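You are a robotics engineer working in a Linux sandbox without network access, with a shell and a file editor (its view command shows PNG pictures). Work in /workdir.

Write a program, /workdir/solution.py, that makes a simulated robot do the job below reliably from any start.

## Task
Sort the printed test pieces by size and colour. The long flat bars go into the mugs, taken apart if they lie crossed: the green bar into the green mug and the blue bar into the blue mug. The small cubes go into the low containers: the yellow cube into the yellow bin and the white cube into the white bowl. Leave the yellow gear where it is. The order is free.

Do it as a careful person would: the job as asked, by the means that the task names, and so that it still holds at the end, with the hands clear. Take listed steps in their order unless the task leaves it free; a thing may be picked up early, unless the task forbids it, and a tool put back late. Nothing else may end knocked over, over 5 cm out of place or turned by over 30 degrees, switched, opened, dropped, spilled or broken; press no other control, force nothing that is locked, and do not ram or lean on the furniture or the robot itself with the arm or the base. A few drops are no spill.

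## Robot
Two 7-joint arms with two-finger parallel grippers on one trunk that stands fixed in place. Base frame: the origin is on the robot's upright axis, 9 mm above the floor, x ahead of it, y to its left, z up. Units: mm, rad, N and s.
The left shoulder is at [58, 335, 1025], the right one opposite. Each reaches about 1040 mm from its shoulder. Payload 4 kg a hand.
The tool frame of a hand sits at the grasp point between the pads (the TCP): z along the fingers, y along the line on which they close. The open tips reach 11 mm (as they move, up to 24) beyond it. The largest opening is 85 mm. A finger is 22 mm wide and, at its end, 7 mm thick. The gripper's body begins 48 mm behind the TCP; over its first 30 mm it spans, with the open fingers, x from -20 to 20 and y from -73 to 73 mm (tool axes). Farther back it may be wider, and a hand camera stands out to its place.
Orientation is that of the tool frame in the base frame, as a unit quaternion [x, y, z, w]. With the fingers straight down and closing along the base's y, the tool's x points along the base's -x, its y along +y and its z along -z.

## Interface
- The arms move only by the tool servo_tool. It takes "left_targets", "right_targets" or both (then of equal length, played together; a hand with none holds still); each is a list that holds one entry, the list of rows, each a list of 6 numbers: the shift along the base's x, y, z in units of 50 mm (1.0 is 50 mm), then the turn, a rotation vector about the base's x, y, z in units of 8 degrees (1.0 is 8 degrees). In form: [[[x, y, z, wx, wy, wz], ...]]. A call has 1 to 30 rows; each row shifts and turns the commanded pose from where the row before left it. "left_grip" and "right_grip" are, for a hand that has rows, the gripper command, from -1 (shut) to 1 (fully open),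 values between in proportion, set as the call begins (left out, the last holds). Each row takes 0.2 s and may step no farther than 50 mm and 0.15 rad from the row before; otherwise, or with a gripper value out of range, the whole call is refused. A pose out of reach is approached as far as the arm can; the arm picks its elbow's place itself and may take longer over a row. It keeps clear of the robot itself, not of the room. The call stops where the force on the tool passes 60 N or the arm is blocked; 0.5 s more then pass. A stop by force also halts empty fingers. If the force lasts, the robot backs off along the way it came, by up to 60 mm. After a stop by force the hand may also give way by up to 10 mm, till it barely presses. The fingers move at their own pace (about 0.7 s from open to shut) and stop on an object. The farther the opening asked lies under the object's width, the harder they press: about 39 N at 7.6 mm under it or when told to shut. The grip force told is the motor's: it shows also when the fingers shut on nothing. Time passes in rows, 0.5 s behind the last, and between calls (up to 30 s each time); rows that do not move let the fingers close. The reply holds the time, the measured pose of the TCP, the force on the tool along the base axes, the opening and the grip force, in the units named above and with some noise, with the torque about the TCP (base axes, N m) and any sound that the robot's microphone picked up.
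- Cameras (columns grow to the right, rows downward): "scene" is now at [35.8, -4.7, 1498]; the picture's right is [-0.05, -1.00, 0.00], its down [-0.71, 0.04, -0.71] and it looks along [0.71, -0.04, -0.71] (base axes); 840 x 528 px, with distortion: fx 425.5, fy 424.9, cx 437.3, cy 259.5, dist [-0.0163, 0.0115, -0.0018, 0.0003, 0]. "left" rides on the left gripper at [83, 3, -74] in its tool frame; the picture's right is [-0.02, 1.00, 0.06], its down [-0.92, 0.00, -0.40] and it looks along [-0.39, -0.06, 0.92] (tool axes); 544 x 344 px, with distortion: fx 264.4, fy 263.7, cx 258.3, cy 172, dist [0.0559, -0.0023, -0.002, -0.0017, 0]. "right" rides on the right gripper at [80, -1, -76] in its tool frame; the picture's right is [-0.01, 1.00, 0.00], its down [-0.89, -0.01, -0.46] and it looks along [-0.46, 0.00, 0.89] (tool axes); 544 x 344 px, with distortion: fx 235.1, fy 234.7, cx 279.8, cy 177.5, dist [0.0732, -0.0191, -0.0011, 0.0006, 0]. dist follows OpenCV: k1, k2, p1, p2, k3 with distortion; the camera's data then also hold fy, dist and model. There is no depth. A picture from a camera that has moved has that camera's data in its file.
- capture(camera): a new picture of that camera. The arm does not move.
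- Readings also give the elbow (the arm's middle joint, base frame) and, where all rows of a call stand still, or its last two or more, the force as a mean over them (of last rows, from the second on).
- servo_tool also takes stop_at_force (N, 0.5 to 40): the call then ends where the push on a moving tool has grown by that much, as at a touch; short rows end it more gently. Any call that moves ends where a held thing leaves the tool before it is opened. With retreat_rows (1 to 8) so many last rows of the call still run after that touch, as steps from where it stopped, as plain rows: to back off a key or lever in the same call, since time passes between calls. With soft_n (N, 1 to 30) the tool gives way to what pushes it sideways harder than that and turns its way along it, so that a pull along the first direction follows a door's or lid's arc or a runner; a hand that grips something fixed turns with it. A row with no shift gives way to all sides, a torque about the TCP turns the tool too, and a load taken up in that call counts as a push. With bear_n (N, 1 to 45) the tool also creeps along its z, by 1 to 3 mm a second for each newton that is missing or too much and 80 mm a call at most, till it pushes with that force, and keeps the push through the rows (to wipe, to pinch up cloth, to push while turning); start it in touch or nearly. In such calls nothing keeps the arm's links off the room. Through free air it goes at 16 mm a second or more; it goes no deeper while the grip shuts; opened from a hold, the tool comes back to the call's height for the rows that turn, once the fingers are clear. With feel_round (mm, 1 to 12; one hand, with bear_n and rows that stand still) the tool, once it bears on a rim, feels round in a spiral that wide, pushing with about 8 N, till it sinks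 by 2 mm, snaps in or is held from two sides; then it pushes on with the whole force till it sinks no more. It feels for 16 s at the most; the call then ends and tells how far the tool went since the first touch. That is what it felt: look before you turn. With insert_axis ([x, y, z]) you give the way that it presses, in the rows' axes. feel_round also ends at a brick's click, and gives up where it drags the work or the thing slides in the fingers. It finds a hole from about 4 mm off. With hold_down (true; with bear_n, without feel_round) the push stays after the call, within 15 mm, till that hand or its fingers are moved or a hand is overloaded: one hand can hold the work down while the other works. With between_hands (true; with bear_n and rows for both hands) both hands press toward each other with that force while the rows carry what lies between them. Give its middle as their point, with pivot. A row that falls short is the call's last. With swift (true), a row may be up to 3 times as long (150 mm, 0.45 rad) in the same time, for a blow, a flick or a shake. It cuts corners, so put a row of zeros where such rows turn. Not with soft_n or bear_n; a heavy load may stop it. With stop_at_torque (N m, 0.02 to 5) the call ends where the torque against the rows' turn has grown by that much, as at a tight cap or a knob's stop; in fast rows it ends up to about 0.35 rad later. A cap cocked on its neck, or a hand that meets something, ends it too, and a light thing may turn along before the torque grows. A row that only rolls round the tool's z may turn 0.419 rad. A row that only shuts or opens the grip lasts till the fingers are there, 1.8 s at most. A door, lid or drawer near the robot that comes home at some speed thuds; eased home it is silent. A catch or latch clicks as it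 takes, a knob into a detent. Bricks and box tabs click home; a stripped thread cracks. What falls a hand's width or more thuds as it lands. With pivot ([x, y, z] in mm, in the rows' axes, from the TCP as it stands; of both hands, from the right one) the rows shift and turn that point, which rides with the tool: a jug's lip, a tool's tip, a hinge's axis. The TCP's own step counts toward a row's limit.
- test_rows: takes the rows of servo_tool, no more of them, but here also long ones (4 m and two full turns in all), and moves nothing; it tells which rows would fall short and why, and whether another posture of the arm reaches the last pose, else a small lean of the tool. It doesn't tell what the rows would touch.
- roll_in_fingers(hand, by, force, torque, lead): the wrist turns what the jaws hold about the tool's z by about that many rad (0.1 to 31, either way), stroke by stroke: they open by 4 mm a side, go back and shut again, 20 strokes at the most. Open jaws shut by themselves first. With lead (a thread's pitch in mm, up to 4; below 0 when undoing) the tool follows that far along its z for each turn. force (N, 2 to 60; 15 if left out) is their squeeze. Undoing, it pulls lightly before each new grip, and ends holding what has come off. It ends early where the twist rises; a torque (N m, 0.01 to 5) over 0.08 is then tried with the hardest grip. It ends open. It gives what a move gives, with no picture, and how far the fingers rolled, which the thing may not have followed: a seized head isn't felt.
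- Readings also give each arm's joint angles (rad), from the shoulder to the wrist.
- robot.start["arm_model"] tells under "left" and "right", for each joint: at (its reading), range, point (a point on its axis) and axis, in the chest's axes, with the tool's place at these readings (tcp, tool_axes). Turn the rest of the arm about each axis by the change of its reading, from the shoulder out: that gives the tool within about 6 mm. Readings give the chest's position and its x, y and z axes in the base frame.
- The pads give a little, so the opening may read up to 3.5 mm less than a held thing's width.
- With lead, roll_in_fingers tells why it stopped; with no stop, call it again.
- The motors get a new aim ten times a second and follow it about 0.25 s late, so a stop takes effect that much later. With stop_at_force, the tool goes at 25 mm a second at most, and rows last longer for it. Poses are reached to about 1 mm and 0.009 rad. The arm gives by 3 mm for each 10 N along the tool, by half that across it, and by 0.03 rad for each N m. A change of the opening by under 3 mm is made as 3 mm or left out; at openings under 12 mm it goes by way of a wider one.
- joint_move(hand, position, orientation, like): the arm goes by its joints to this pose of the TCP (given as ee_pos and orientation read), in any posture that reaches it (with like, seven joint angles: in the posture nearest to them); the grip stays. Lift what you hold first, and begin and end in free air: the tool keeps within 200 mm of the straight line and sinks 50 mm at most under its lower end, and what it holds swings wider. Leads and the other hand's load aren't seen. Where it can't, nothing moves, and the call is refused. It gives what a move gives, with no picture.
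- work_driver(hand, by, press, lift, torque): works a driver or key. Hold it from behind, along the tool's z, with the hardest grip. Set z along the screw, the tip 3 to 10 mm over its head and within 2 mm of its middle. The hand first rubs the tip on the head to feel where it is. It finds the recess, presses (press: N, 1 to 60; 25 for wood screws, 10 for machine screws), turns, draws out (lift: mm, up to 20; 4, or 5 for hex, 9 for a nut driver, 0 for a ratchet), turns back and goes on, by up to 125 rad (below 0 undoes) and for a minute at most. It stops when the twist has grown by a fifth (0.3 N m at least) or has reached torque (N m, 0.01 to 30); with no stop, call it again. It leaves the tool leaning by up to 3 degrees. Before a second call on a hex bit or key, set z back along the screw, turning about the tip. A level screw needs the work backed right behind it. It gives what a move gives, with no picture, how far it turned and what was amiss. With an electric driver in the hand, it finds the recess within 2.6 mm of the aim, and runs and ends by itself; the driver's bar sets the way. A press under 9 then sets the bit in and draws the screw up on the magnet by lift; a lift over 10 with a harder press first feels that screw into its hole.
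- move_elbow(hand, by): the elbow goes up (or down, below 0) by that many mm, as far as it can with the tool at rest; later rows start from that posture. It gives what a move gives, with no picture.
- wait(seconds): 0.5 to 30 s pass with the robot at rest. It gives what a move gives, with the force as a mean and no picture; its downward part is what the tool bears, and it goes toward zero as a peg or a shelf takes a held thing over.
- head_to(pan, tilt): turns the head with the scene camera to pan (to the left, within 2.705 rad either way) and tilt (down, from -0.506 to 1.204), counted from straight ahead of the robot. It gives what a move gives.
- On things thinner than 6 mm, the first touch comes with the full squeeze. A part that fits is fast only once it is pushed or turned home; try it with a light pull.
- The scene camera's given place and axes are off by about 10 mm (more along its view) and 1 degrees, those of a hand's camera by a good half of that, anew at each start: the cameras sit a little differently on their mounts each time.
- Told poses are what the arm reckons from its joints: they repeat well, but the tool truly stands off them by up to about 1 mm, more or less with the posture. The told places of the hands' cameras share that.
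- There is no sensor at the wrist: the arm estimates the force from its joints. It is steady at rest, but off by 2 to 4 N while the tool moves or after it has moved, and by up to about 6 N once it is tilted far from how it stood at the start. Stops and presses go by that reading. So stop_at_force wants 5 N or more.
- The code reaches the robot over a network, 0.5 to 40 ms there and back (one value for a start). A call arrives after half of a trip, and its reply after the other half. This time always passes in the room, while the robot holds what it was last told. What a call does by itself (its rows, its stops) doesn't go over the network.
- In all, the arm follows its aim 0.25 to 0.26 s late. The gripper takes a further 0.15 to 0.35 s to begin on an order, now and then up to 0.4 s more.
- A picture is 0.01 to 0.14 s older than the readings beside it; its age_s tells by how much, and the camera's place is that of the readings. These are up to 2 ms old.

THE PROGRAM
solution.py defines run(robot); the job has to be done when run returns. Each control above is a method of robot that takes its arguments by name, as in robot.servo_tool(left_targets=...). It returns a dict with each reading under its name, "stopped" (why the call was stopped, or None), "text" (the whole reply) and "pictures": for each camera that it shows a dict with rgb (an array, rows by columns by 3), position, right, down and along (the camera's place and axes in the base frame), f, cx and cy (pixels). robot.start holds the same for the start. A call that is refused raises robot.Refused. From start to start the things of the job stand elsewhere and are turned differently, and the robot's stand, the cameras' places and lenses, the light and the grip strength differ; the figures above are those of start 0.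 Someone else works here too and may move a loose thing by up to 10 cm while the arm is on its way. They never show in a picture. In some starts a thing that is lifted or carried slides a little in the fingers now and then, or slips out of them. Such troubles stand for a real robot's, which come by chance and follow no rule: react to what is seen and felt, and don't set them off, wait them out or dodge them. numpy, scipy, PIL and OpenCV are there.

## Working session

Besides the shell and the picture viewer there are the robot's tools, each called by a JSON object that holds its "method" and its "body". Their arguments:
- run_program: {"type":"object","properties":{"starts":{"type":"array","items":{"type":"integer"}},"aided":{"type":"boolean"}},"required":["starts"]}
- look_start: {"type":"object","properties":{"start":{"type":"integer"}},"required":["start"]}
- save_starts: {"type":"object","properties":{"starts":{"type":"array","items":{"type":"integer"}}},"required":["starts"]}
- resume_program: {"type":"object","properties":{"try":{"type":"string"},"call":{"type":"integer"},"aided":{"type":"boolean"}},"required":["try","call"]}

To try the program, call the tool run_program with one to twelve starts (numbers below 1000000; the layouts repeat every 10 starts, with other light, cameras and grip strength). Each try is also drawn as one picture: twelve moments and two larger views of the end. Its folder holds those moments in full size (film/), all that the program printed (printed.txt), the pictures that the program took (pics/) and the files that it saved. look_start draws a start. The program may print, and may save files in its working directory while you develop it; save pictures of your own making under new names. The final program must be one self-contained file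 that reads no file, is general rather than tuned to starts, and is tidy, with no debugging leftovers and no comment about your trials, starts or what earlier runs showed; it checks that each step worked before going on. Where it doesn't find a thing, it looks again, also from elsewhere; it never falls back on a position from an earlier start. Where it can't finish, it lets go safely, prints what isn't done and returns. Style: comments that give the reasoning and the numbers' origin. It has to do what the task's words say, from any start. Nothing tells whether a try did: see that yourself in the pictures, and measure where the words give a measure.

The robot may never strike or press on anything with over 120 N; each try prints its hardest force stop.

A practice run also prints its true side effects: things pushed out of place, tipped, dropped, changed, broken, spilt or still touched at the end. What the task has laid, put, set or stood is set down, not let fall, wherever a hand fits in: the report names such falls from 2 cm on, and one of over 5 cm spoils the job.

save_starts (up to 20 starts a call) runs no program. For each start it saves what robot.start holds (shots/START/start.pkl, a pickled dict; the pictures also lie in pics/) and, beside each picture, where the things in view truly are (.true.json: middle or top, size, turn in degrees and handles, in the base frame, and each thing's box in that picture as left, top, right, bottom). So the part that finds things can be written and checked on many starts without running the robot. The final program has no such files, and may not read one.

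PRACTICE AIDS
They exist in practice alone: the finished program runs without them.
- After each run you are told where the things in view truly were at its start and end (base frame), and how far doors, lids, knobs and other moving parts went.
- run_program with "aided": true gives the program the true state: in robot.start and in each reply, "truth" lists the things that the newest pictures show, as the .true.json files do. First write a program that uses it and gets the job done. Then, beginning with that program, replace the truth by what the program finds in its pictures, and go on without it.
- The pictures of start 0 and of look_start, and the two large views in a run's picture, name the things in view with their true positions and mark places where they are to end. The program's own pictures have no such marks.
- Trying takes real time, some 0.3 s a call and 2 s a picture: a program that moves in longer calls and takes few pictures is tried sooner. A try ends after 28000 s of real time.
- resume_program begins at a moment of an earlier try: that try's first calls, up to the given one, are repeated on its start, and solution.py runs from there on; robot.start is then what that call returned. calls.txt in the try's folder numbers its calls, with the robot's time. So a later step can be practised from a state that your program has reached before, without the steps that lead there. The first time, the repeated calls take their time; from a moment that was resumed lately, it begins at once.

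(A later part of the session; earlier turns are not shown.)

```bash
cd /workdir && cat src/d_arm.py src/e_plan.py
```

```text
# ---------------------------------------------------------------------------- the arms

SHOULDERS = {"left": np.array([58.0, 335.0, 1025.0]), "right": np.array([58.0, -335.0, 1025.0])}
WRIST_TO_TCP = 309
WRIST_REACH = 724  # upper arm 421 plus forearm 314, less what keeps the elbow a little bent
ELBOW_UP = np.array([-0.45, 0, 0, 1.8, 0, 1.4, 1.0])  # either arm's joints when it is parked
OPEN = 85
TRAVEL_HEIGHT = 150  # of the fingertips over the bench; a bar in a mug stands 131 mm high


class Setback(Exception):
    """A step did not work; the piece has to be tried again."""


@dataclass
class Pose:
    """A pose of the hand whose fingers close along a level line.

    `yaw` is the heading of the camera's side of the hand; `tilt` swings the fingers from
    straight down toward that heading.
    """
    tcp: np.ndarray
    yaw: float
    tilt: float

    @classmethod
    def putting(cls, point, place, yaw, tilt):
        """The pose that has this point of the tool frame at this place."""
        return cls(place - cls(place, yaw, tilt).axes @ point, yaw, tilt)

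    @property
    def axes(self):
        ahead, cos, sin = heading(self.yaw), np.cos(self.tilt), np.sin(self.tilt)
        return np.array([cos * ahead + sin * UP, heading(self.yaw - np.pi / 2), sin * ahead - cos * UP]).T

    def to_base(self, points):
        return self.tcp + np.asarray(points) @ self.axes.T

    def to_tool(self, points):
        return (points - self.tcp) @ self.axes

    def shifted(self, shift):
        return replace(self, tcp=self.tcp + shift)

    def at_height(self, height):
        return self.shifted((height - self.tcp[2]) * UP)


class Arm:
    def __init__(self, robot, side):
        self.robot, self.side, self.shoulder = robot, side, SHOULDERS[side]
        self.outward = np.sign(self.shoulder[1])
        self.reply, self.shut = robot.start, False
        self.camera_error, self.camera_score = np.zeros(6), 0.0
        # The last joint's stop lies where the camera points at the elbow, which stands
        # outward; so the first turn is made by way of the inner side.
        self.pose = Pose(self.shoulder, -self.outward * rad(60), 0.0)
        self.take_measured_pose()
        if side in robot.start["pictures"]:
            self.view(robot.start["pictures"][side])

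    @property
    def opening(self):
        return self.reply[f"{self.side}_gripper_width"]

    @property
    def holding(self):
        return self.shut and self.opening > 1.5

    def measured(self):
        return (np.array(self.reply[f"{self.side}_ee_pos"], float),
                Rotation.from_quat(self.reply[f"{self.side}_orientation"]).as_matrix())

    def take_measured_pose(self):
        tcp, axes = self.aim = self.measured()
        yaw = np.arctan2(axes[0, 1], -axes[1, 1])
        self.pose = Pose(tcp, self.pose.yaw + wrap(yaw - self.pose.yaw), np.arctan2(axes[2, 0], -axes[2, 2]))

    def view(self, picture=None):
        """A picture of the hand camera, corrected by the best sight of the open pads so far."""
        view = View(picture or self.robot.capture(camera=self.side)["pictures"][self.side])
        if self.camera_score < 0.93 and self.opening > OPEN - 1:
            error, score = camera_error(view, *self.measured())
            if score > max(self.camera_score, 0.55):
                self.camera_error, self.camera_score = error, score
        return view.corrected(self.camera_error)

    def bearing(self, place):
        return np.arctan2(place[1] - self.shoulder[1], place[0] - self.shoulder[0])

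    def wrist(self, pose):
        return pose.to_base((0, 0, -WRIST_TO_TCP)) - self.shoulder

    def reaches(self, pose):
        return 300 < np.linalg.norm(self.wrist(pose)) <= WRIST_REACH

    def drawn_in(self, pose):
        """The pose, drawn level toward the shoulder as far as the reach demands."""
        wrist = self.wrist(pose)
        level = wrist * (1, 1, 0)
        allowed = np.sqrt(max(WRIST_REACH ** 2 - wrist[2] ** 2, 0))
        return pose.shifted(level * min(allowed / np.linalg.norm(level) - 1, 0))

    def rows_through(self, goals, step, point):
        """Rows that lead a point of the tool frame on straight lines through some poses."""
        rows = []
        for goal in goals:
            start, end = (np.array([*p.to_base(point), p.yaw, p.tilt]) for p in (self.pose, goal))
            way = max(np.linalg.norm((end - start)[:3]), np.linalg.norm(goal.tcp - self.pose.tcp))
            # A row may turn by 0.15 rad; 0.11 leaves room to take out a lean of the hand.
            count = int(np.ceil(max(way / step, np.linalg.norm((end - start)[3:]) / 0.11, 1)))
            for state in np.linspace(start, end, count + 1)[1:]:
                self.pose = self.drawn_in(Pose.putting(point, state[:3], *state[3:]))
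                shift = self.pose.tcp - self.aim[0]
                turn = Rotation.from_matrix(self.pose.axes @ self.aim[1].T).as_rotvec()
                parts = int(np.ceil(max(np.linalg.norm(shift) / 49, np.linalg.norm(turn) / 0.145, 1)))
                rows += [(np.r_[shift / 50, turn / rad(8)] / parts).tolist()] * parts
                self.aim = self.pose.tcp, self.pose.axes
        return rows

    def move(self, *goals, step=35, point=np.zeros(3), **options):
        """Go through some poses; returns why the arm stopped early, or None."""
        rows = self.rows_through(goals, step, point)
        for first in range(0, len(rows), 30):
            self.reply = self.robot.servo_tool(**{f"{self.side}_targets": [rows[first:first + 30]]}, **options)
            if self.reply["stopped"]:
                break
        # A fast move ends some mm behind its aim and settles there; a slow one is at rest.
        behind = np.linalg.norm(self.measured()[0] - self.aim[0])
        stopped = self.reply["stopped"] or ("the arm fell short" if behind > 15 else None)
        if stopped or "stop_at_force" in options:
            self.take_measured_pose()
        return stopped

    def travel(self, *goals, **options):
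        """Move through free air, where any stop is a setback."""
        stopped = self.move(*goals, **options)
        if stopped:
            raise Setback(stopped)

    def approach(self, *goals):
        """Move near things, at the 25 mm/s that a force guard allows."""
        self.travel(*goals, step=5, stop_at_force=8)

    def touch(self, goal):
        """Creep at 10 mm/s, so that a late stop adds only some 8 N. True if something was met."""
        return bool(self.move(goal, step=2, stop_at_force=5.5))

    def grip(self, opening):
        self.shut = opening == 0
        self.reply = self.robot.servo_tool(**{f"{self.side}_targets": [[[0.0] * 6]],
                                              f"{self.side}_grip": float(2 * opening / OPEN - 1)})

    def rise(self, height):
        """Go straight up until the TCP is at least this high."""
        if self.pose.tcp[2] < height - 5:
            self.move(self.pose.at_height(height), step=20)

    def park(self):
        """Wait at the robot's side, out of the scene camera's view and the other arm's way."""
        rest = Pose(self.shoulder + (270, 115 * self.outward, 55), -self.outward * rad(30), 0.0)
        if np.linalg.norm(self.pose.tcp - rest.tcp) < 20:
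            return
        # Over many moves the elbow wanders toward a joint's end; unwind it in this free air.
        if self.move(rest) or np.abs(self.reply[f"{self.side}_joint angles"] - ELBOW_UP).max() > 0.9:
            self.reply = self.robot.joint_move(
                hand=self.side, position=rest.tcp.tolist(), like=ELBOW_UP.tolist(),
                orientation=Rotation.from_matrix(rest.axes).as_quat().tolist())
            self.pose = rest
            self.take_measured_pose()


# ---------------------------------------------------------------------------- planning

class Scene:
    """What the scene camera shows: rough places of the things, and where the bench is clear."""

    def __init__(self, view, bench, done, offset):
        self.plan = plan = Plan(view, WORK_AREA, 3)
        self.filled = {GOALS[name] for name in done}
        self.sightings = {name: spot(plan, name, bench) for name in THINGS if name not in done}
        landmarks = [found[0] for name, found in self.sightings.items() if found and shape_of(name) != "cube"]
        clear = self.bare_bench(bench, landmarks)
        for thing in landmarks:
            clear |= np.hypot(plan.x - thing.top[0], plan.y - thing.top[1]) < thing.length / 2 + 25
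        corners = [plan.cells(thing.top)[::-1] for thing in landmarks if thing.shape != "gear"]
        if corners:  # between the things of the job there is only bench
            clear = cv2.fillConvexPoly(clear.astype(np.uint8), cv2.convexHull(np.int32(corners)), 1) > 0
        # Bridge the small things and the streaks of light, 50 mm across at most.
        near = ndimage.distance_transform_edt(~clear) * plan.step < 25
        clear = ndimage.binary_fill_holes(ndimage.distance_transform_edt(near) * plan.step >= 25)
        self.front = offset[0] + (np.percentile(plan.x[clear], 1) if clear.any() else WORK_AREA[0][0])
        self.beyond = (ndimage.distance_transform_edt(~clear) - ndimage.distance_transform_edt(clear)) * plan.step
        self.offset = np.zeros(3)  # from this camera's places to those that a hand measures
        self.shift(offset)
        # Labels and the insides of mugs look like cubes, but do not lie on the clear bench.
        for name in GOALS.keys() - done:
            self.sightings[name].sort(key=lambda thing: -thing.score / max(self.off_bench(thing.top) - 8, 8))
        self.things = {name: found[0] for name, found in self.sightings.items() if found}

    def bare_bench(self, bench, landmarks):
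        """The area among the landmarks that no sharp edge crosses. Shadows have soft edges."""
        plan = self.plan
        light = np.log(plan.colours(bench) + 10)
        detail = cv2.GaussianBlur(light - cv2.GaussianBlur(light, (0, 0), 2), (0, 0), 0.7)
        edges = np.abs(detail).mean(-1) > 0.018  # just over the wood's grain
        marks, _ = ndimage.label(edges, np.ones((3, 3)))
        edges &= np.bincount(marks.ravel())[marks] > 25  # specks are no edges
        # Keeping 15 mm off the edges shuts the small gaps in them.
        areas, _ = ndimage.label(ndimage.distance_transform_edt(~edges) * plan.step > 15)
        flat = [thing.top for thing in landmarks if thing.shape in ("bar", "gear", "bowl")]
        middle = np.median(flat, 0) if flat else (plan.x.mean(), 0)
        close = np.hypot(plan.x - middle[0], plan.y - middle[1]) < 150
        chosen = 1 + np.argmax(np.bincount(areas[close], minlength=2)[1:])
        return ndimage.distance_transform_edt(areas != chosen) * plan.step <= 21

    def off_bench(self, points):
        """How far points lie outside the clear bench, seen from above (below 0 inside)."""
        return self.beyond[self.plan.cells(points - self.offset)]

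    def shift(self, shift):
        self.offset = self.offset + shift
        for found in itertools.chain(*self.sightings.values()):
            found.top = found.top + shift

    def take_in(self, thing):
        """Take a measured thing in, and shift the rough places as far as its own was off."""
        rough = self.things.get(thing.name, thing)
        shift = (thing.top - rough.top) * (1, 1, 0)
        # The scene camera errs by up to 60 mm. A piece that is much off has been moved.
        if not rough.measured and np.linalg.norm(shift) < (25 if thing.name in GOALS else 75):
            self.shift(shift)
        self.things[thing.name] = thing


def outside(thing, points):
    """How far points lie outside a thing's footprint (below 0 inside)."""
    offsets = points - thing.top
    if thing.shape in ROUND:
        return np.linalg.norm(offsets[..., :2], axis=-1) - thing.length / 2
    if thing.shape != "bar" and not thing.measured:  # its turn is not known
        return np.linalg.norm(offsets[..., :2], axis=-1) - np.hypot(thing.length, thing.width) / 2
    along, across = (np.abs(offsets @ heading(thing.yaw + turn)) for turn in (0, np.pi / 2))
    half_width = np.interp(along, *BAR_PROFILE) if thing.shape == "bar" else thing.width / 2
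    return np.maximum(along - thing.length / 2 * np.cos(thing.slope), across - half_width)


def above(thing, points):
    offsets = points - thing.top
    return offsets[..., 2] - np.tan(thing.slope) * (offsets @ heading(thing.yaw))


@functools.cache
def hand_points(opening):
    """Points on the hand, in the tool frame, as measured on side views of it."""
    tip, gap = tip_reach(opening), opening / 2
    parts = [  # z from, to; x from, to; inner y; outer y from, to
        (tip, tip - 7, -11, 11, gap, gap + 7, gap + 7),  # pad
        (tip - 7, tip - 36, -11, 11, gap, gap + 13, gap + 13),  # finger
        (tip - 36, tip - 47, -13.5, 13.5, gap, gap + 14, gap + 31),  # knuckle
        (tip - 47, tip - 70, -13.5, 13.5, 0, gap + 31, gap / 2 + 49),  # outer link
        (tip - 70, tip - 93, -13.5, 13.5, 0, gap / 2 + 49, 67),
        (tip - 55, -95, -20, 20, 0, gap + 14, 42),  # palm
        (-95, -320, -42, 42, 0, 38, 46),  # body and wrist
        (-80, -125, -55, -30, 0, 17, 17),  # plug box
        (-74, -120, 58, 105, 0, 22, 22),  # camera
        (-125, -180, 38, 80, 0, 47, 47)]  # the wrist's own camera housing
    return np.array([(x, side * y, z0 + share * (z1 - z0))
                     for z0, z1, x0, x1, inner, y0, y1 in parts for share in np.linspace(0, 1, 6)
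                     for x in np.linspace(x0, x1, 3) for y in (inner, y0 + share * (y1 - y0))
                     for side in (1, -1)])


def crowding(scene, bench, pose, opening, ignore):
    """What it costs that the hand comes near other things; infinite if it would hit one."""
    points = pose.to_base(hand_points(opening))
    # What stands beyond the clear bench is unknown, and taken to be of travelling height.
    low = points[(points[:, 2] < bench + TRAVEL_HEIGHT) & (points[:, 0] > scene.front + 80)]
    cost = 0.4 * np.clip(scene.off_bench(low) + 10, 0, 80).max(initial=0)
    for thing in scene.things.values():
        if thing.name in ignore:
            continue
        beside, over = outside(thing, points), above(thing, points)
        if thing.shape == "mug" and thing.name in scene.filled:
            over -= 40  # the bar stands out of it
        if thing.shape in ("bin", "bowl") and outside(thing, pose.tcp) < 0:
            wall = 2 - 0.4 * over * (thing.shape == "bowl")  # a bowl narrows downward
            beside = np.maximum(beside, -beside - wall)
        gap = np.maximum(beside, over).min()
        if gap < -8:  # less than this may be the error of the thing's place
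            return np.inf
        cost += max(15 - gap, 0) ** 2 / 10 + 10 * max(4 - gap, 0)
        if thing.shape == "mug":  # a handle or a bar may stand out to any side
            cost += 0.3 * max(5 - np.maximum(beside - 38, over + 8).min(), 0)
    return cost


@dataclass
class Hold:
    """How a piece sits in the hand: its foot (a bar's free end, a cube's middle) in the tool
    frame, and the tilt of the hand at which it lies level."""
    foot: np.ndarray
    level_tilt: float


GRASP_OPENING = 38  # 9 mm to spare on either side of a piece


def grasp_choices(arm, piece, bench):
    """Grasps of a piece, as (cost, pose, hold)."""
    tip = np.array([0, 0, tip_reach(piece.width)])
    bearing = arm.bearing(piece.top)
    if piece.shape == "cube":  # closing a little askew only turns the cube into line
        turns = itertools.product((0, 90, 180, 270), (0, -15, 15, -28, 28), range(-48, 49, 4))
    else:  # leaning over the bar by more than 22 degrees, the hand could not stand it up
        turns = itertools.product((0, 180), (0, -8, 8), range(-44, 23, 2))
    for side, askew, lean in turns:
        yaw = bearing + wrap(piece.yaw + rad(side + askew) - bearing)
        if piece.shape == "cube":
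            # By its upper half, so that it goes deeper into the bin than the fingers do.
            foot = piece.top - 10 * UP
            pose = Pose.putting(tip - UP, foot, yaw, rad(lean))
            lowest = piece.top[2] - 18
        else:
            # By the tab under the camera, so that the rest hangs down when the hand tilts up.
            sign = np.cos(rad(side))
            along, middle = sign * piece.axes[0], piece.top - 2 * piece.axes[2]
            foot = middle - along * piece.length / 2
            pose = Pose.putting(tip - 7 * UP, middle + along * (piece.length / 2 - 12),
                                yaw, sign * piece.slope + rad(lean))
            lowest = bench
        # Draw back along the fingers till their lower corner is off the bench.
        sunk = lowest - (pose.to_base(tip)[2] - 11 * abs(np.sin(pose.tilt)))
        pose = pose.shifted(-pose.axes[:, 2] * max(sunk, 0) / max(np.cos(pose.tilt), 0.3))
        cost = 0.4 * abs(lean) + abs(askew) + 0.15 * max(np.degrees(abs(yaw - bearing)) - 90, 0)
        if arm.reaches(pose.shifted(15 * UP)):
            yield cost, pose, Hold(pose.to_tool(foot), rad(lean))


def cheapest(choices, scene, bench, opening, ignore):
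    """The (cost, pose, ...) that is cheapest with its crowding added, or None."""
    best = (np.inf,)
    for cost, pose, *rest in sorted(choices, key=lambda choice: choice[0]):
        if cost >= best[0]:
            break
        cost += crowding(scene, bench, pose, opening, ignore)
        if cost < best[0]:
            best = (cost, pose, *rest)
    return best if len(best) > 1 else None


def mug_choices(arm, mug, bench, hold):
    """Poses that stand a bar on a mug's floor, leaning away from the hand, as (cost, pose).

    Let go, it leans on the rim at 36 degrees; at 25 it is nearly there and still has 10 mm
    to spare at foot and rim.
    """
    floor = bench + FLOOR["mug"]
    for turn, lean in itertools.product(range(-45, 46, 15), range(5, 31, 5)):
        yaw, tilt = arm.bearing(mug.top) + rad(turn), hold.level_tilt + rad(90 - lean)
        back = (mug.top[2] - floor) / 2 * np.tan(rad(lean))
        pose = Pose.putting(hold.foot, np.r_[mug.top[:2], floor] - back * heading(yaw), yaw, tilt)
        if tilt < rad(85) and arm.reaches(mug_entry(pose, mug, hold)):
            yield 0.1 * abs(turn) + 0.5 * abs(lean - 25), pose


def mug_entry(pose, mug, hold):
    """The same pose with the bar's foot just over the opening, a little short of its middle."""
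    return pose.shifted(mug.top + 12 * UP - 8 * heading(pose.yaw) - pose.to_base(hold.foot))


RELEASE_OPENING = 25  # any wider, and the knuckles could wedge in the bin


def tray_choices(arm, tray, bench, hold):
    """Poses that bring a cube down in a bin or bowl as far as the hand fits, as (cost, pose).

    The knuckles are about as wide as the bin, and a far bin is only reached with a tilted
    hand. The cost is mainly the height in mm at which the cube has to be let go.
    """
    corners = np.array(list(itertools.product((-10, 10), repeat=3))) @ Pose(UP, 0, hold.level_tilt).axes
    points = np.vstack([corners, hand_points(RELEASE_OPENING) - hold.foot])
    shifts = [(0, 0)] if tray.shape == "bowl" else list(itertools.product(range(-8, 33, 4), range(-12, 13, 4)))
    margin = 12 if tray.shape == "bowl" else 5  # the wall, and the error of its place
    floor = np.r_[tray.top[:2], bench + FLOOR[tray.shape]]
    for turn, tilt in itertools.product(range(-90, 91, 6), range(0, 57, 2)):
        turned = Pose(np.zeros(3), arm.bearing(tray.top) + rad(turn), rad(tilt))
        body = turned.to_base(points)
        places = floor - body[:8, 2].min() * UP + shifts @ np.array([heading(turned.yaw), turned.axes[:, 1]])
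        placed = places[:, None] + body[body[:, 2] < tray.top[2] - bench]
        lifts = np.where(outside(tray, placed) > -margin, 3 - above(tray, placed), 0).max(1, initial=0)
        costs = lifts + 0.05 * np.abs(shifts).sum(1) + 0.02 * abs(turn) + 0.1 * abs(tilt - np.degrees(hold.level_tilt))
        tcps = places + lifts[:, None] * UP - turned.to_base(hold.foot)
        costs[np.linalg.norm(tcps + 30 * UP + arm.wrist(turned), axis=1) > WRIST_REACH] = np.inf
        if costs.min() < 45:  # a fall of 50 mm would spoil the job
            yield costs.min(), turned.shifted(tcps[costs.argmin()])


def bench_choices(arm, scene, piece, bench, hold):
    """Poses that lay a piece on a free spot, best one that both arms reach, as (cost, pose)."""
    others = [thing for thing in scene.things.values() if thing.name != piece.name]
    for x, y, turn in itertools.product(range(480, 721, 30), range(-240, 241, 30), range(-90, 91, 30)):
        middle = np.array([x, y, bench + SIZES[piece.shape][2] / 2])
        yaw = arm.bearing(middle) + rad(turn)
        half = (piece.shape == "bar") * piece.length / 2 * heading(yaw)
        line = np.linspace(middle - half, middle + half, 7)
        room = min([-scene.off_bench(line).max(), *(outside(thing, line).min() for thing in others)])
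        pose = Pose.putting(hold.foot, line[0], yaw, hold.level_tilt)
        if room > 20 and arm.reaches(pose):
            yield max(70 - room, 0) + 0.1 * np.hypot(x - 560, y), pose


def viewpoint(arm, place, point, height):
    """A pose that shows a place to the hand camera, with a point of the tool at this height.

    The sight line passes 20 degrees clear of the fingertips. The hand stays on the near side
    of the place, away from what stands behind it, and tilts as far as the reach demands.
    """
    for tilt in rad(np.arange(26, 61, 2)):
        pose = Pose.putting(point, np.r_[place[:2], height], arm.bearing(place), tilt)
        camera, sight = pose.to_base((80, 0, -75)), pose.axes @ (-0.3, 0, 0.95)
        pose = pose.shifted(place - camera - sight * (place - camera)[2] / sight[2])
        if np.linalg.norm(arm.wrist(pose)) < WRIST_REACH - 10:
            break
    return pose


def detour(scene, start, end, goal):
    """A place to carry a piece by, so that it would fall on the bench and in no other container."""
    across = np.cross(UP, end - start) / (np.linalg.norm(end - start) + 1e-9)
    others = [thing for thing in scene.things.values() if thing.shape in FLOOR and thing.name != goal]

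    def cost(via):
        way = np.vstack([np.linspace(start, via, 12), np.linspace(via, end, 12)])
        risk = np.clip(scene.off_bench(way) + 30, 0, None) + sum(np.clip(30 - outside(t, way), 0, None) for t in others)
        return np.linalg.norm(np.diff(way, axis=0), axis=1) @ (1 + risk[1:] / 5)

    return min((start + share * (end - start) + aside * across
                for aside in range(-160, 161, 20) for share in (0.5, 0.2, 0.8)), key=cost)
```

```bash
cd /workdir && cat src/f_job.py; cat dbg.py src/dbg.py 2>/dev/null
```

```text
# ---------------------------------------------------------------------------- the job

class Covered(Setback):
    """Another piece has to be taken off this one first."""


class Missing(Setback):
    """A thing was not seen anywhere on the bench."""


def covered(view, bar):
    """Whether the other bar's colour crosses this bar's middle line, for 5 mm or more."""
    other = "blue" if bar.colour == "green" else "green"
    rgb = view.colours(bar.top + np.outer(np.arange(-70, 71), bar.axes[0]))
    return np.sum(tint(rgb, other) > np.maximum(tint(rgb, bar.colour), 0.15)) >= 5


def contains(views, container, name, bench):
    """Whether two pictures from above show a piece inside a container."""
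    fits = measure(views, Thing(name, container.top), bench, least=0.4)
    if shape_of(name) == "cube":
        return any(outside(container, cube.top) < -8 for cube in fits)
    # A bar shows against the mug's white inside, but so would one that lies across the rim.
    opening = container.top + np.vstack([ring(radius, 2 * radius) for radius in range(2, 31, 2)])
    share = np.mean([tint(view.colours(opening), container.colour) > 0.2 for view in views])
    return share > 0.08 and not any(abs(bar.slope) < rad(25) and outside(container, bar.top) < 10 for bar in fits)


class Job:
    def __init__(self, robot):
        self.robot = robot
        self.arms = [Arm(robot, side) for side in SHOULDERS]
        self.bench, self.bench_error = USUAL_BENCH_HEIGHT, 40
        self.scene = None
        self.done, self.troubles = set(), {name: [] for name in GOALS}

    @property
    def travel_height(self):
        return self.bench + TRAVEL_HEIGHT

    def note_bench(self, height, error):
        """Keep the most exact height of the bench, unless it is that of something else."""
        if error <= self.bench_error and abs(height - self.bench) < 1.5 * (self.bench_error + error):
            self.bench, self.bench_error = height, error

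    def clear(self, arm):
        arm.rise(self.travel_height + PINCH[2])
        if arm.opening < OPEN - 2 and not arm.holding:
            arm.grip(OPEN)

    def park(self, but=None):
        for arm in self.arms:
            if arm is not but:
                self.clear(arm)
                arm.park()

    def survey(self):
        self.park()
        view = View(self.robot.capture(camera="scene")["pictures"]["scene"])
        self.scene = Scene(view, self.bench, self.done, self.scene.offset if self.scene else np.zeros(3))

    def look(self, arm, guess):
        """Two pictures of a place, 20 degrees apart."""
        pose = viewpoint(arm, guess.top, PINCH, self.travel_height)
        aside = 0.18 * (pose.tcp[2] + 100 - guess.top[2]) * pose.axes[:, 1]
        views = []
        for side in (-arm.outward, arm.outward):
            # Pictures are older than the readings, so the arm is given two rows to come to rest.
            arm.travel(*[pose.shifted(side * aside)] * 3)
            views.append(arm.view())
        return views

    def places_to_look(self, name):
        """The scene camera's best sightings, then the containers, then the whole bench."""
        scene = self.scene
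        yield from (found for found in scene.sightings[name][:3] if scene.off_bench(found.top) < 40)
        if name in GOALS:
            yield from [Thing(name, thing.top) for thing in scene.things.values() if thing.shape in FLOOR]
        for y, x in itertools.product(range(-340, 341, 170), (60, 230, 400)):
            place = np.array([scene.front + x, y, self.bench + SIZES[shape_of(name)][2]])
            if scene.off_bench(place) < (30 if x < 100 else -10):  # tall things stand at the back
                yield Thing(name, place)

    def plausible(self, thing):
        """The gear's hub or a flat patch must not pass for a cube, nor one mug for the other."""
        twin = {"green mug": "blue mug", "blue mug": "green mug", "yellow cube": "yellow gear"}.get(thing.name)
        if twin in self.scene.things and outside(self.scene.things[twin], thing.top) < -5:
            return False
        return thing.shape != "cube" or thing.top[2] > self.bench + 10 - self.bench_error

    def inspect(self, arm, guess):
        """Measure a thing near a guess. Returns it with the two pictures, or None."""
        for _ in range(2):
            views = self.look(arm, guess)
            thing = next(filter(self.plausible, measure(views, guess, self.bench)), None)
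            if thing is None:
                break
            if np.linalg.norm((thing.top - guess.top)[:2]) < 45:
                self.scene.take_in(thing)
                if thing.shape in FLOOR:
                    self.note_bench(thing.top[2] - SIZES[thing.shape][2], 6)
                if thing.shape == "mug":
                    self.scene.take_in(handle_of(views, thing))
                return thing, views
            guess = thing  # at the picture's edge: look at it squarely
        return None

    def find(self, arm, name):
        for guess in self.places_to_look(name):
            if found := self.inspect(arm, guess):
                return found
        raise Missing(f"the {name} was not found")

    def release_plan(self, arm, piece, container, hold):
        choices = mug_choices if container.shape == "mug" else tray_choices
        return cheapest(choices(arm, container, self.bench, hold), self.scene, self.bench,
                        RELEASE_OPENING, (piece.name, container.name))

    def grasp_plan(self, piece, container):
        """The arm, grasp and hold that do best for taking a piece and putting it in."""
        plans = []
        for arm in self.arms:
            grasp = cheapest(grasp_choices(arm, piece, self.bench), self.scene, self.bench,
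                             GRASP_OPENING, (piece.name,))
            if grasp:
                # An arm that cannot put it in can at least lay it where it is easier to take.
                release = self.release_plan(arm, piece, container, grasp[2]) or (200,)
                plans.append((grasp[0] + release[0], arm, *grasp[1:]))
        if not plans:
            raise Setback("no hand gets at it")
        return min(plans, key=lambda plan: plan[0])[1:]

    def pick(self, arm, piece, grasp, hold):
        """Take a piece; returns how it then sits in the hand."""
        arm.travel(grasp.at_height(self.travel_height + PINCH[2]))
        arm.grip(GRASP_OPENING)
        arm.approach(grasp.shifted(35 * UP))
        if not confirm(arm.view(), piece):
            raise Setback("it no longer lies where it was")
        arm.approach(grasp.shifted(10 * UP))
        # The fingertips feel for the bench, and back off: to a cube's upper half, or for a
        # bar by just under the 1.4 mm that they grow in shutting.
        back = 1 if piece.shape == "bar" else 9
        if arm.touch(grasp.shifted(-(back + 6) * UP)):
            self.note_bench(arm.pose.to_base(hand_points(GRASP_OPENING))[:, 2].min(), 1)
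            arm.travel(arm.pose.shifted(np.clip(grasp.tcp[2] + 6 - arm.pose.tcp[2], 1, back) * UP))
        arm.grip(0)
        if not arm.holding or arm.opening > piece.width + 6:
            arm.grip(GRASP_OPENING)
            raise Setback("the fingers did not close on it")
        # Shutting has drawn it into the middle between the pads.
        return replace(hold, foot=arm.pose.to_tool(grasp.to_base(hold.foot)) * (1, 0, 1))

    def lift(self, arm, piece, hold):
        """Raise a piece till its foot is at travelling height; returns how it then sits."""
        arm.travel(arm.pose.shifted(20 * UP), step=7)
        for _ in range(2):
            arm.travel(arm.pose.shifted(max(self.travel_height - arm.pose.to_base(hold.foot)[2], 0) * UP), step=20)
            before, hold = hold, self.check_hold(arm, piece, hold)
            if np.allclose(before.foot, hold.foot):
                break
        return hold

    def check_hold(self, arm, piece, hold, view=None):
        if not arm.holding:
            raise Setback("it slipped out of the fingers")
        if piece.shape == "cube":
            return hold
        return replace(hold, foot=sagged(view or arm.view(), arm.pose, hold.foot, piece.colour))

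    def carry(self, arm, piece, container, hold):
        """Bring a piece before its container, and see that both are still as they were."""
        lookout = viewpoint(arm, container.top, hold.foot if hold.level_tilt < rad(22) else PINCH, self.travel_height)
        middle = (hold.foot + PINCH) / 2
        via = detour(self.scene, arm.pose.to_base(middle), lookout.to_base(middle), container.name)
        halfway = Pose.putting(middle, via, (arm.pose.yaw + lookout.yaw) / 2, (arm.pose.tilt + lookout.tilt) / 2)
        arm.travel(halfway, lookout, point=middle)
        view = arm.view()
        container = confirm(view, container)
        if container is None:
            raise Setback("its container no longer stands where it was")
        return container, self.check_hold(arm, piece, hold, view)

    def put(self, arm, piece, container, hold):
        plan = self.release_plan(arm, piece, container, hold)
        if plan is None:
            raise Setback("the hand cannot bring it into its container")
        release = plan[1]
        entry = mug_entry(release, container, hold) if piece.shape == "bar" else release.shifted(30 * UP)
        arm.travel(entry.shifted((self.travel_height - entry.to_base(hold.foot)[2]) * UP), point=hold.foot)
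        # A bar that has slid hangs lower than planned. With a cube, the hand itself has only
        # 3 mm to spare over the rim.
        early, late = (20, 8) if piece.shape == "bar" else (8, 2)
        arm.approach(entry, release.shifted(early * UP))
        if arm.touch(release.shifted(-late * UP)):
            arm.travel(arm.pose.shifted(1.5 * UP))
        arm.grip(GRASP_OPENING if piece.shape == "bar" else RELEASE_OPENING)
        if arm.opening < RELEASE_OPENING - 3:
            arm.grip(0)
            raise Setback("the fingers have no room to open")
        if piece.shape == "bar":  # off its end, as it settles against the far rim
            arm.travel(arm.pose.shifted(30 * UP - 70 * arm.pose.axes[:, 2]), step=15)
        else:
            arm.travel(arm.pose.shifted(30 * UP), step=7)
        self.clear(arm)

    def lay_aside(self, arm, piece, grasp, hold):
        """Set a piece that cannot go into its container down on a free spot of the bench."""
        plan = cheapest(bench_choices(arm, self.scene, piece, self.bench, hold), self.scene, self.bench,
                        GRASP_OPENING, (piece.name,))
        rest = plan[1] if plan else grasp
        arm.rise(arm.pose.tcp[2] + self.travel_height - arm.pose.to_base(hold.foot)[2])
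        arm.move(rest.at_height(self.travel_height + PINCH[2]), point=hold.foot)
        arm.touch(rest.shifted(-5 * UP))
        arm.grip(GRASP_OPENING)

    def sort(self, name):
        """One try at a piece, from a fresh look to the check that it lies in its container."""
        self.survey()
        # Look with the hand on the things' side; if its search led nowhere, with the other.
        side = sum(thing.top[1] for thing in self.scene.things.values() if thing.name in (name, GOALS[name]))
        searches = sum(isinstance(trouble, Missing) for trouble in self.troubles[name])
        arm = self.arms[(int(side < 0) + searches) % 2]
        container, views = self.find(arm, GOALS[name])
        if contains(views, container, name, self.bench):
            return
        piece, views = self.find(arm, name)
        if piece.shape == "cube" and outside(container, piece.top) < -8:
            return
        if piece.shape == "bar" and all(covered(view, piece) for view in views):
            raise Covered("it lies under the other bar")
        for other in list(self.scene.things.values()):  # what stands within the hand's width
            if other.shape in FLOOR and not other.measured and outside(other, outline_of(piece)[0]).min() < 90:
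                self.inspect(arm, other)
        arm, grasp, hold = self.grasp_plan(piece, container)
        self.park(but=arm)
        hold = self.pick(arm, piece, grasp, hold)
        try:
            hold = self.lift(arm, piece, hold)
            container, hold = self.carry(arm, piece, container, hold)
            self.put(arm, piece, container, hold)
        finally:
            if arm.holding:
                self.lay_aside(arm, piece, grasp, hold)
        container, views = self.inspect(arm, container) or self.find(arm, container.name)
        if not contains(views, container, name, self.bench):
            raise Setback("it is not seen in its container")

    def pending(self):
        """The pieces that are worth another try: a dozen each, a vain search counting as four."""
        return [name for name, troubles in self.troubles.items() if name not in self.done
                and sum(4 if isinstance(trouble, Missing) else 1 for trouble in troubles) < 12]

    def work(self):
        self.robot.head_to(pan=0.0, tilt=0.8)  # the whole bench is then in view
        while self.pending():
            for name in self.pending():
                for _ in range(4):
                    try:
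                        self.sort(name)
                    except (Setback, self.robot.Refused) as trouble:
                        print(f"Setback with the {name}: {trouble}.")
                        self.troubles[name].append(trouble)
                        if not isinstance(trouble, (Covered, Missing)):
                            continue
                    else:
                        self.done.add(name)
                    break


def run(robot):
    job = Job(robot)
    job.work()
    job.park()
    for name, container in GOALS.items():
        if name in job.done:
            print(f"The {name} is in the {container}.")
        else:
            print(f"Not done: the {name} is not in the {container} ({job.troubles[name][-1]}).")


# ==== practice wrapper
import pickle as _pk, time as _tm
np.set_printoptions(precision=1, suppress=True, linewidth=200)
_K=['gbar','gmug','bbar','bmug','ycube','bin','wcube','bowl','gear']
_N=dict(zip(["green bar","green mug","blue bar","blue mug","yellow cube","yellow bin","white cube","white bowl","yellow gear"],_K))
class _Spy:
    def __init__(s,robot):
        s.r=robot; s.start=robot.start; s.Refused=robot.Refused; s.last=robot.start; s.f=open('log.txt','w'); s.T={}; s.pics=[]; s.tag=''; s.calls=[]; s.job=None
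    def log(s,*a): print(*a,file=s.f,flush=True)
    def top(s,k):
        t=s.T[k]; y=rad(t['yaw']); o=18*('mug' in k)
        return np.array([t['centre'][0]-o*np.cos(y),t['centre'][1]-o*np.sin(y),t['centre'][2]+2 if 'bar' in k else t['foot_top_z'][1]])
    def upd(s,rep):
        if 'truth' not in rep: return
        t=[x for x in rep['truth'] if x['name']!='boxed spool']
        if not s.T:
            if [x['name'] for x in t[:8]]==['test bar','mug','test bar','mug','test cube','parts bin','test cube','rice bowl']: s.T=dict(zip(_K,t[:8]+[{**t[0],'name':'printed gear'}])); s.log('TRUE bench',s.T['bin']['foot_top_z'][0])
            return
        from scipy.optimize import linear_sum_assignment as lsa
        ks=list(s.T)
        if not t: return
        C=np.array([[np.linalg.norm(np.array(x['centre'])-s.T[k]['centre'])**.5+1e4*(x['name']!=s.T[k]['name']) for k in ks] for x in t])
        for i,j in zip(*lsa(C)):
            if C[i,j]>1e3: continue
            x=t[i];k=ks[j]
            if C[i,j]>1.1 or abs(x['tilt']-s.T[k]['tilt'])>1:
                h=min(SHOULDERS,key=lambda h:np.linalg.norm(np.array(s.last[h+'_ee_pos'])-x['centre']))
                p,R=np.array(s.last[h+'_ee_pos']),Rotation.from_quat(s.last[h+'_orientation']).as_matrix()
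                s.log('      *',k,x['centre'],x['yaw'],x['tilt'],x['foot_top_z'],'in tool',R.T@(x['centre']-p))
            s.T[k]=x
    def __getattr__(s,n):
        def call(**k):
            r=getattr(s.r,n)(**k)
            if n=='capture':
                p=dict(r['pictures'][k['camera']]); p['rgb']=cv2.imencode('.png',p['rgb'])[1]; s.upd(r)
                r['pictures'][k['camera']]['id']=len(s.pics); s.log('  pic',len(s.pics),k['camera'])
                s.pics.append(dict(tag=s.tag,cam=k['camera'],pic=p,T=dict(s.T),last={a:v for a,v in s.last.items() if a not in('pictures','truth','text')}))
                return r
            s.last=l=r
            h='left' if 'left_targets' in k or k.get('hand')=='left' else 'right'
            ex=' '.join('!!'+x for x in l['text'].split('\n') if not x.startswith(('time_s','left_','right_','left joints','right joints','chest','head','stopped')))
            R=Rotation.from_quat(l[h+'_orientation']).as_matrix()
            s.log('  ',n[:5],h[0],l['time_s'],len(k.get(h+'_targets',[[]])[0]),{a:round(v,1) for a,v in k.items() if a.endswith(('grip','force'))} or '',np.array(l[h+'_ee_pos']),np.round(np.degrees([np.arctan2(R[0,1],-R[1,1]),np.arctan2(R[2,0],-R[2,2])])),'F',l[h+'_ft_force'],'w',l[h+'_gripper_width'],np.array(l[h+'_joint angles']),ex,'STOP '+l['stopped'][:90] if l['stopped'] else '')
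            s.upd(r)
            return r
        return call
def _th(t):
    if t is None: return 'None'
    e=''
    if _S.T: k=_N[t.name]; e=f" ERR {t.top-_S.top(k)} {np.degrees(wrap(t.yaw-rad(_S.T[k]['yaw']),np.pi/2)):.0f}"
    return f"{t.name} {t.top} yaw {np.degrees(t.yaw):.0f} sl {np.degrees(t.slope):.0f} {t.length:.1f}x{t.width:.1f} sc {t.score:.2f}{e}"
def _hook(owner,n,after,before=None):
    f=owner[n] if isinstance(owner,dict) else getattr(owner,n)
    def g(*a,**k):
        if before: before(*a,**k)
        t=_tm.process_time(); r=f(*a,**k); m=after(r,*a,**k)
        if m: _S.log(n.upper(),m,f'[{_tm.process_time()-t:.1f}s]')
        return r
    owner.__setitem__(n,g) if isinstance(owner,dict) else setattr(owner,n,g)
def _rec(n,views,t,*more): _S.calls.append((n,[(v.id,v.origin,v.axes) for v in views],dict(vars(t)),more))
def _ps(p): return f'{p.tcp} {np.degrees(p.yaw):.0f} {np.degrees(p.tilt):.0f}'
_G=globals(); _run=run
_hook(View,'__init__',lambda r,s,p:setattr(s,'id',p.get('id')))
_hook(_G,'measure',lambda r,v,g,b,**k:_rec('measure',v,g,b) or f'{g.name} {g.top} -> {len(r)} '+_th(r[0] if r else None))
_hook(_G,'confirm',lambda r,v,t:_rec('confirm',[v],t) or _th(r)+(f' shift {r.top-t.top}' if r else ''))
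_hook(_G,'contains',lambda r,v,c,n,b:_rec('contains',v,c,n,b) or f'{n} {r}')
_hook(_G,'camera_error',lambda r,*a:f'{r[0][:3]} {np.degrees(r[0][3:])} {r[1]:.2f}')
_hook(_G,'handle_of',lambda r,v,m:f'{np.degrees(r.yaw):.0f}'+(f" true {_S.T[_N[m.name]]['yaw']%360}" if _S.T else ''))
_hook(_G,'sagged',lambda r,v,p,f,c:f'{f} -> {r}' if np.abs(r-f).max()>0 else '')
_hook(_G,'cheapest',lambda r,*a:f'{r[0]:.1f} {_ps(r[1])}' if r else 'None')
_hook(Job,'note_bench',lambda r,s,h,e:f'{h:.1f} {e} -> {s.bench:.1f}')
_hook(Job,'grasp_plan',lambda r,s,*a:r[0].side+(' scene '+' '.join(f'{_N[n]}{np.round((t.top-_S.top(_N[n]))[:2])}' for n,t in s.scene.things.items() if n in _N) if _S.T else ''))
_hook(Job,'sort',lambda r,*a:'ok',lambda s,*a:_S.log('=====',*a))
def run(robot):
    global _S
    _S=_Spy(robot)
    import builtins
    _G['print']=lambda *a,**k:(builtins.print(*a,**k),None if k else builtins.print('PRINT',*a,file=_S.f,flush=True))
    try: _run(_S)
    finally: _pk.dump((_S.pics,_S.calls),open('rec.pkl','wb'))
```

```bash
cd /workdir && ls runs/008_start21; grep -n "=====\|PRINT" runs/008_start21/log.txt; awk '/===== blue bar/{c++} c==1' runs/008_start21/log.txt | cut -c1-260 | head -70
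```

```text
calls.txt
film
film.png
log.txt
pics
printed.txt
rec.pkl
solution.py
5:===== yellow cube
74:===== white cube
133:===== green bar
203:===== blue bar
263:PRINT Setback with the blue bar: the arm fell short.
264:===== blue bar
348:PRINT Setback with the blue bar: the blue bar was not found.
349:===== blue bar
426:PRINT Setback with the blue bar: the blue bar was not found.
427:===== blue bar
504:PRINT Setback with the blue bar: the blue bar was not found.
506:PRINT The yellow cube is in the yellow bin.
507:PRINT The white cube is in the white bowl.
508:PRINT The green bar is in the green mug.
509:PRINT Not done: the blue bar is not in the blue mug (the blue bar was not found).
===== blue bar
   servo l 185.0 14  [ 325.9  449.9 1080.8] [-30.  -0.] F [-1.2, -1.2, 1.3] w 85.2 [-0.5 -0.  -0.1  1.8  0.   1.4  0.9]  
  pic 30 scene
   servo l 189.9 20  [796.2  95.9 922.5] [-21.  25.] F [-1.8, 0.6, -3.1] w 85.2 [ 0.3  0.9 -0.1  0.9  0.1  0.9  0. ]  
  pic 31 left
CAMERA_ERROR [1.5 2.5 7.4] [-0.  -0.  -0.1] 0.71 [0.5s]
   servo l 191.8 4  [774.8  36.8 922.5] [-21.  25.] F [-0.7, 1.2, -0.3] w 85.2 [ 0.4  0.9 -0.1  0.9  0.1  0.9 -0.1]  
  pic 32 left
CAMERA_ERROR [1.9 3.  7.8] [-0.   0.   0.1] 0.86 [0.5s]
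MEASURE blue mug [848.6  44.1 847.1] -> 1 blue mug [842.4  47.7 848. ] yaw -0 sl 0 78.5x80.1 sc 0.91 ERR [ 0.8 -1.   1. ] -25 [0.2s]
NOTE_BENCH 753.0 6 -> 752.1 [0.0s]
HANDLE_OF 110 true 115.0 [0.0s]
MEASURE blue bar [842.4  47.7 848. ] -> 0 None [0.2s]
CONTAINS blue bar False [0.2s]
   servo l 195.6 12  [555.5 267.5 922.4] [-13.  26.] F [-2.9, 0.5, 1.2] w 85.2 [-0.1  0.4 -0.2  2.   0.   0.4  0.1]  
  pic 33 left
CAMERA_ERROR [ 8.1  0.7 -3.7] [ 0.  -0.  -0.4] 0.39 [0.5s]
   servo l 197.7 5  [534.  174.4 922.6] [-13.  26.] F [-1.0, 0.5, 0.1] w 85.2 [ 0.3  0.3 -0.   2.   0.1  0.4 -0.2]  
  pic 34 left
CAMERA_ERROR [4.9 1.4 1.8] [0.  0.  0.1] 0.54 [0.6s]
MEASURE blue bar [623.8 203.3 756.1] -> 1 blue bar [632.8 200.9 755. ] yaw 137 sl -1 148.9x18.2 sc 1.00 ERR [ 1.8 -1.1 -1. ] 1 [0.2s]
CHEAPEST 0.0 [678.  158.2 776.8] -43 1 [0.0s]
CHEAPEST 0.0 [857.7  42.1 893. ] -20 65 [0.0s]
CHEAPEST None [0.0s]
GRASP_PLAN left scene bin[-2. -3.] bowl[-8. -1.] gmug[10.  0.] bmug[ 1. -1.] gear[-3. -4.] bbar[ 2. -1.] [0.0s]
   servo l 200.5 7  [675.6 157.3 924.2] [-43.  -0.] F [-1.3, -0.4, 0.1] w 85.2 [ 0.2  0.9 -0.2  0.8  0.2  1.4  0.4]  
   servo l 201.8 1 {'left_grip': -0.1} [676.  157.4 924.3] [-43.  -0.] F [-0.1, -0.6, 1.3] w 38.4 [ 0.2  0.9 -0.2  0.8  0.2  1.4  0.4]  
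   servo l 206.9 23 {'stop_at_force': 8} [675.8 157.9 810.7] [-43.  -0.] F [-2.2, 0.1, -0.9] w 38.4 [ 0.2  1.  -0.2  1.   0.2  1.2  0.4]  
  pic 35 left
CONFIRM blue bar [638.3 194.5 755. ] yaw 136 sl -11 149.6x16.9 sc 0.74 ERR [ 7.3 -7.5 -1. ] 0 shift [ 5.5 -6.4 -0. ] [0.1s]
   servo l 208.5 5 {'stop_at_force': 8} [677.9 157.8 787.8] [-44.   0.] F [-1.7, -0.3, 0.4] w 38.4 [ 0.2  1.  -0.2  1.   0.2  1.1  0.4]  
   servo l 211.0 10 {'stop_at_force': 5.5} [678.5 158.1 774.7] [-43.   1.] F [-0.3, 1.5, 1.6] w 38.4 [ 0.2  1.1 -0.2  1.   0.2  1.1  0.4]  STOP stopped in row 10 (left hand): the force on the tool changed by as much as was asked; the 
NOTE_BENCH 751.5 1 -> 751.5 [0.0s]
   servo l 211.7 1  [678.4 158.2 775.5] [-43.   1.] F [1.0, 0.6, 1.5] w 38.4 [ 0.2  1.1 -0.2  1.   0.2  1.1  0.4]  
   servo l 212.8 1 {'left_grip': -1.0} [678.4 158.2 776. ] [-43.   1.] F [0.4, 0.3, 1.3] w 20.1 [ 0.2  1.  -0.2  1.   0.2  1.   0.4]  
   servo l 213.9 3  [678.2 158.6 795.8] [-43.   1.] F [-1.2, 0.0, 0.9] w 20.1 [ 0.2  1.  -0.2  1.   0.2  1.1  0.4]  
      * bbar [631.0, 203.0, 774.0] -43.0 0 [772.0, 776.0] in tool [-65.3  -0.1  20.3]
   servo l 216.0 7  [677.9 158.  924.9] [-43.   1.] F [-0.2, -0.2, 0.5] w 20.1 [ 0.2  0.9 -0.2  0.8  0.2  1.4  0.4]  
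      * bbar [631.0, 202.0, 904.0] -43.0 1 [901.0, 906.0] in tool [-64.6  -0.1  20.1]
  pic 36 left
SAGGED [-137.4   -0.    21.6] -> [-97.5   0.  118.8] [0.0s]
   servo l 217.6 5  [ 678.2  158.2 1020.8] [-43.   1.] F [-0.4, 1.6, 0.0] w 20.1 [ 0.2  0.9 -0.2  0.6  0.2  1.7  0.4]  
      * bbar [631.0, 202.0, 999.0] -43.0 1 [997.0, 1002.0] in tool [-64.6   0.3  21. ]
  pic 37 left
SAGGED [-97.5   0.  118.8] -> [ -0.4   0.  159.4] [0.0s]
   servo l 219.3 6  [ 763.6   76.7 1044.6] [-20.  26.] F [-2.0, -0.4, 0.2] w 20.1 [ 0.3  0.8 -0.2  0.8  0.1  1.1 -0. ]  
      * bbar [717.0, 94.0, 998.0] -20.0 25 [964.0, 1031.0] in tool [-65.2  -0.   19.9]
  pic 38 left
CONFIRM blue mug [842.8  47.1 848. ] yaw -0 sl 0 79.4x81.4 sc 0.94 ERR [ 1.2 -1.6  1. ] -25 shift [ 0.4 -0.5  0. ] [0.0s]
SAGGED [ -0.4   0.  159.4] -> [ 96.8   0.  119.5] [0.0s]
CHEAPEST 0.0 [683.1 105.7 721.2] -20 65 [0.0s]
   servo l 221.9 7  [701.5  99.2 879.5] [-20.  67.] F [6.6, -4.0, 13.5] w 20.1 [ 0.5  0.8  0.2  2.   0.1 -0.9 -0.2]  
      * bbar [689.0, 104.0, 817.0] -20.0 58 [752.0, 881.0] in tool [-62.7   0.   12.2]
CHEAPEST 8.5 [481.1 -84.7 873. ] 30 0 [0.1s]
   servo l 225.6 14  [474.4 -82.2 908.4] [30. -2.] F [1.1, 0.8, -1.1] w 20.1 [ 1.2  0.9  0.9  1.2 -0.7  1.4 -0.8]  
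      * bbar [421.0, -112.0, 905.0] 30.0 18 [880.0, 930.0] in tool [-61.   -0.5   5.2]
   servo l 230.3 21 {'stop_at_force': 5.5} [480.6 -84.7 868.6] [30. -0.] F [-0.3, 1.3, 0.8] w 20.1 [ 1.2  0.9  0.9  1.2 -0.7  1.3 -0.8]  
      * bbar [428.0, -114.0, 864.0] 29.0 16 [841.0, 887.0] in tool [-60.2  -0.5   5. ]
   servo l 231.4 1 {'left_grip': -0.1} [480.6 -84.7 868.5] [30.  0.] F [-0.8, 1.2, 0.4] w 38.1 [ 1.2  0.9  0.9  1.2 -0.7  1.3 -0.8] !!heard: thud 
      * bbar [287.0, -222.0, 52.0] -156.0 56 [6.0, 97.0] in tool [-236.1   24.   816.5]
PRINT Setback with the blue bar: the arm fell short.
```

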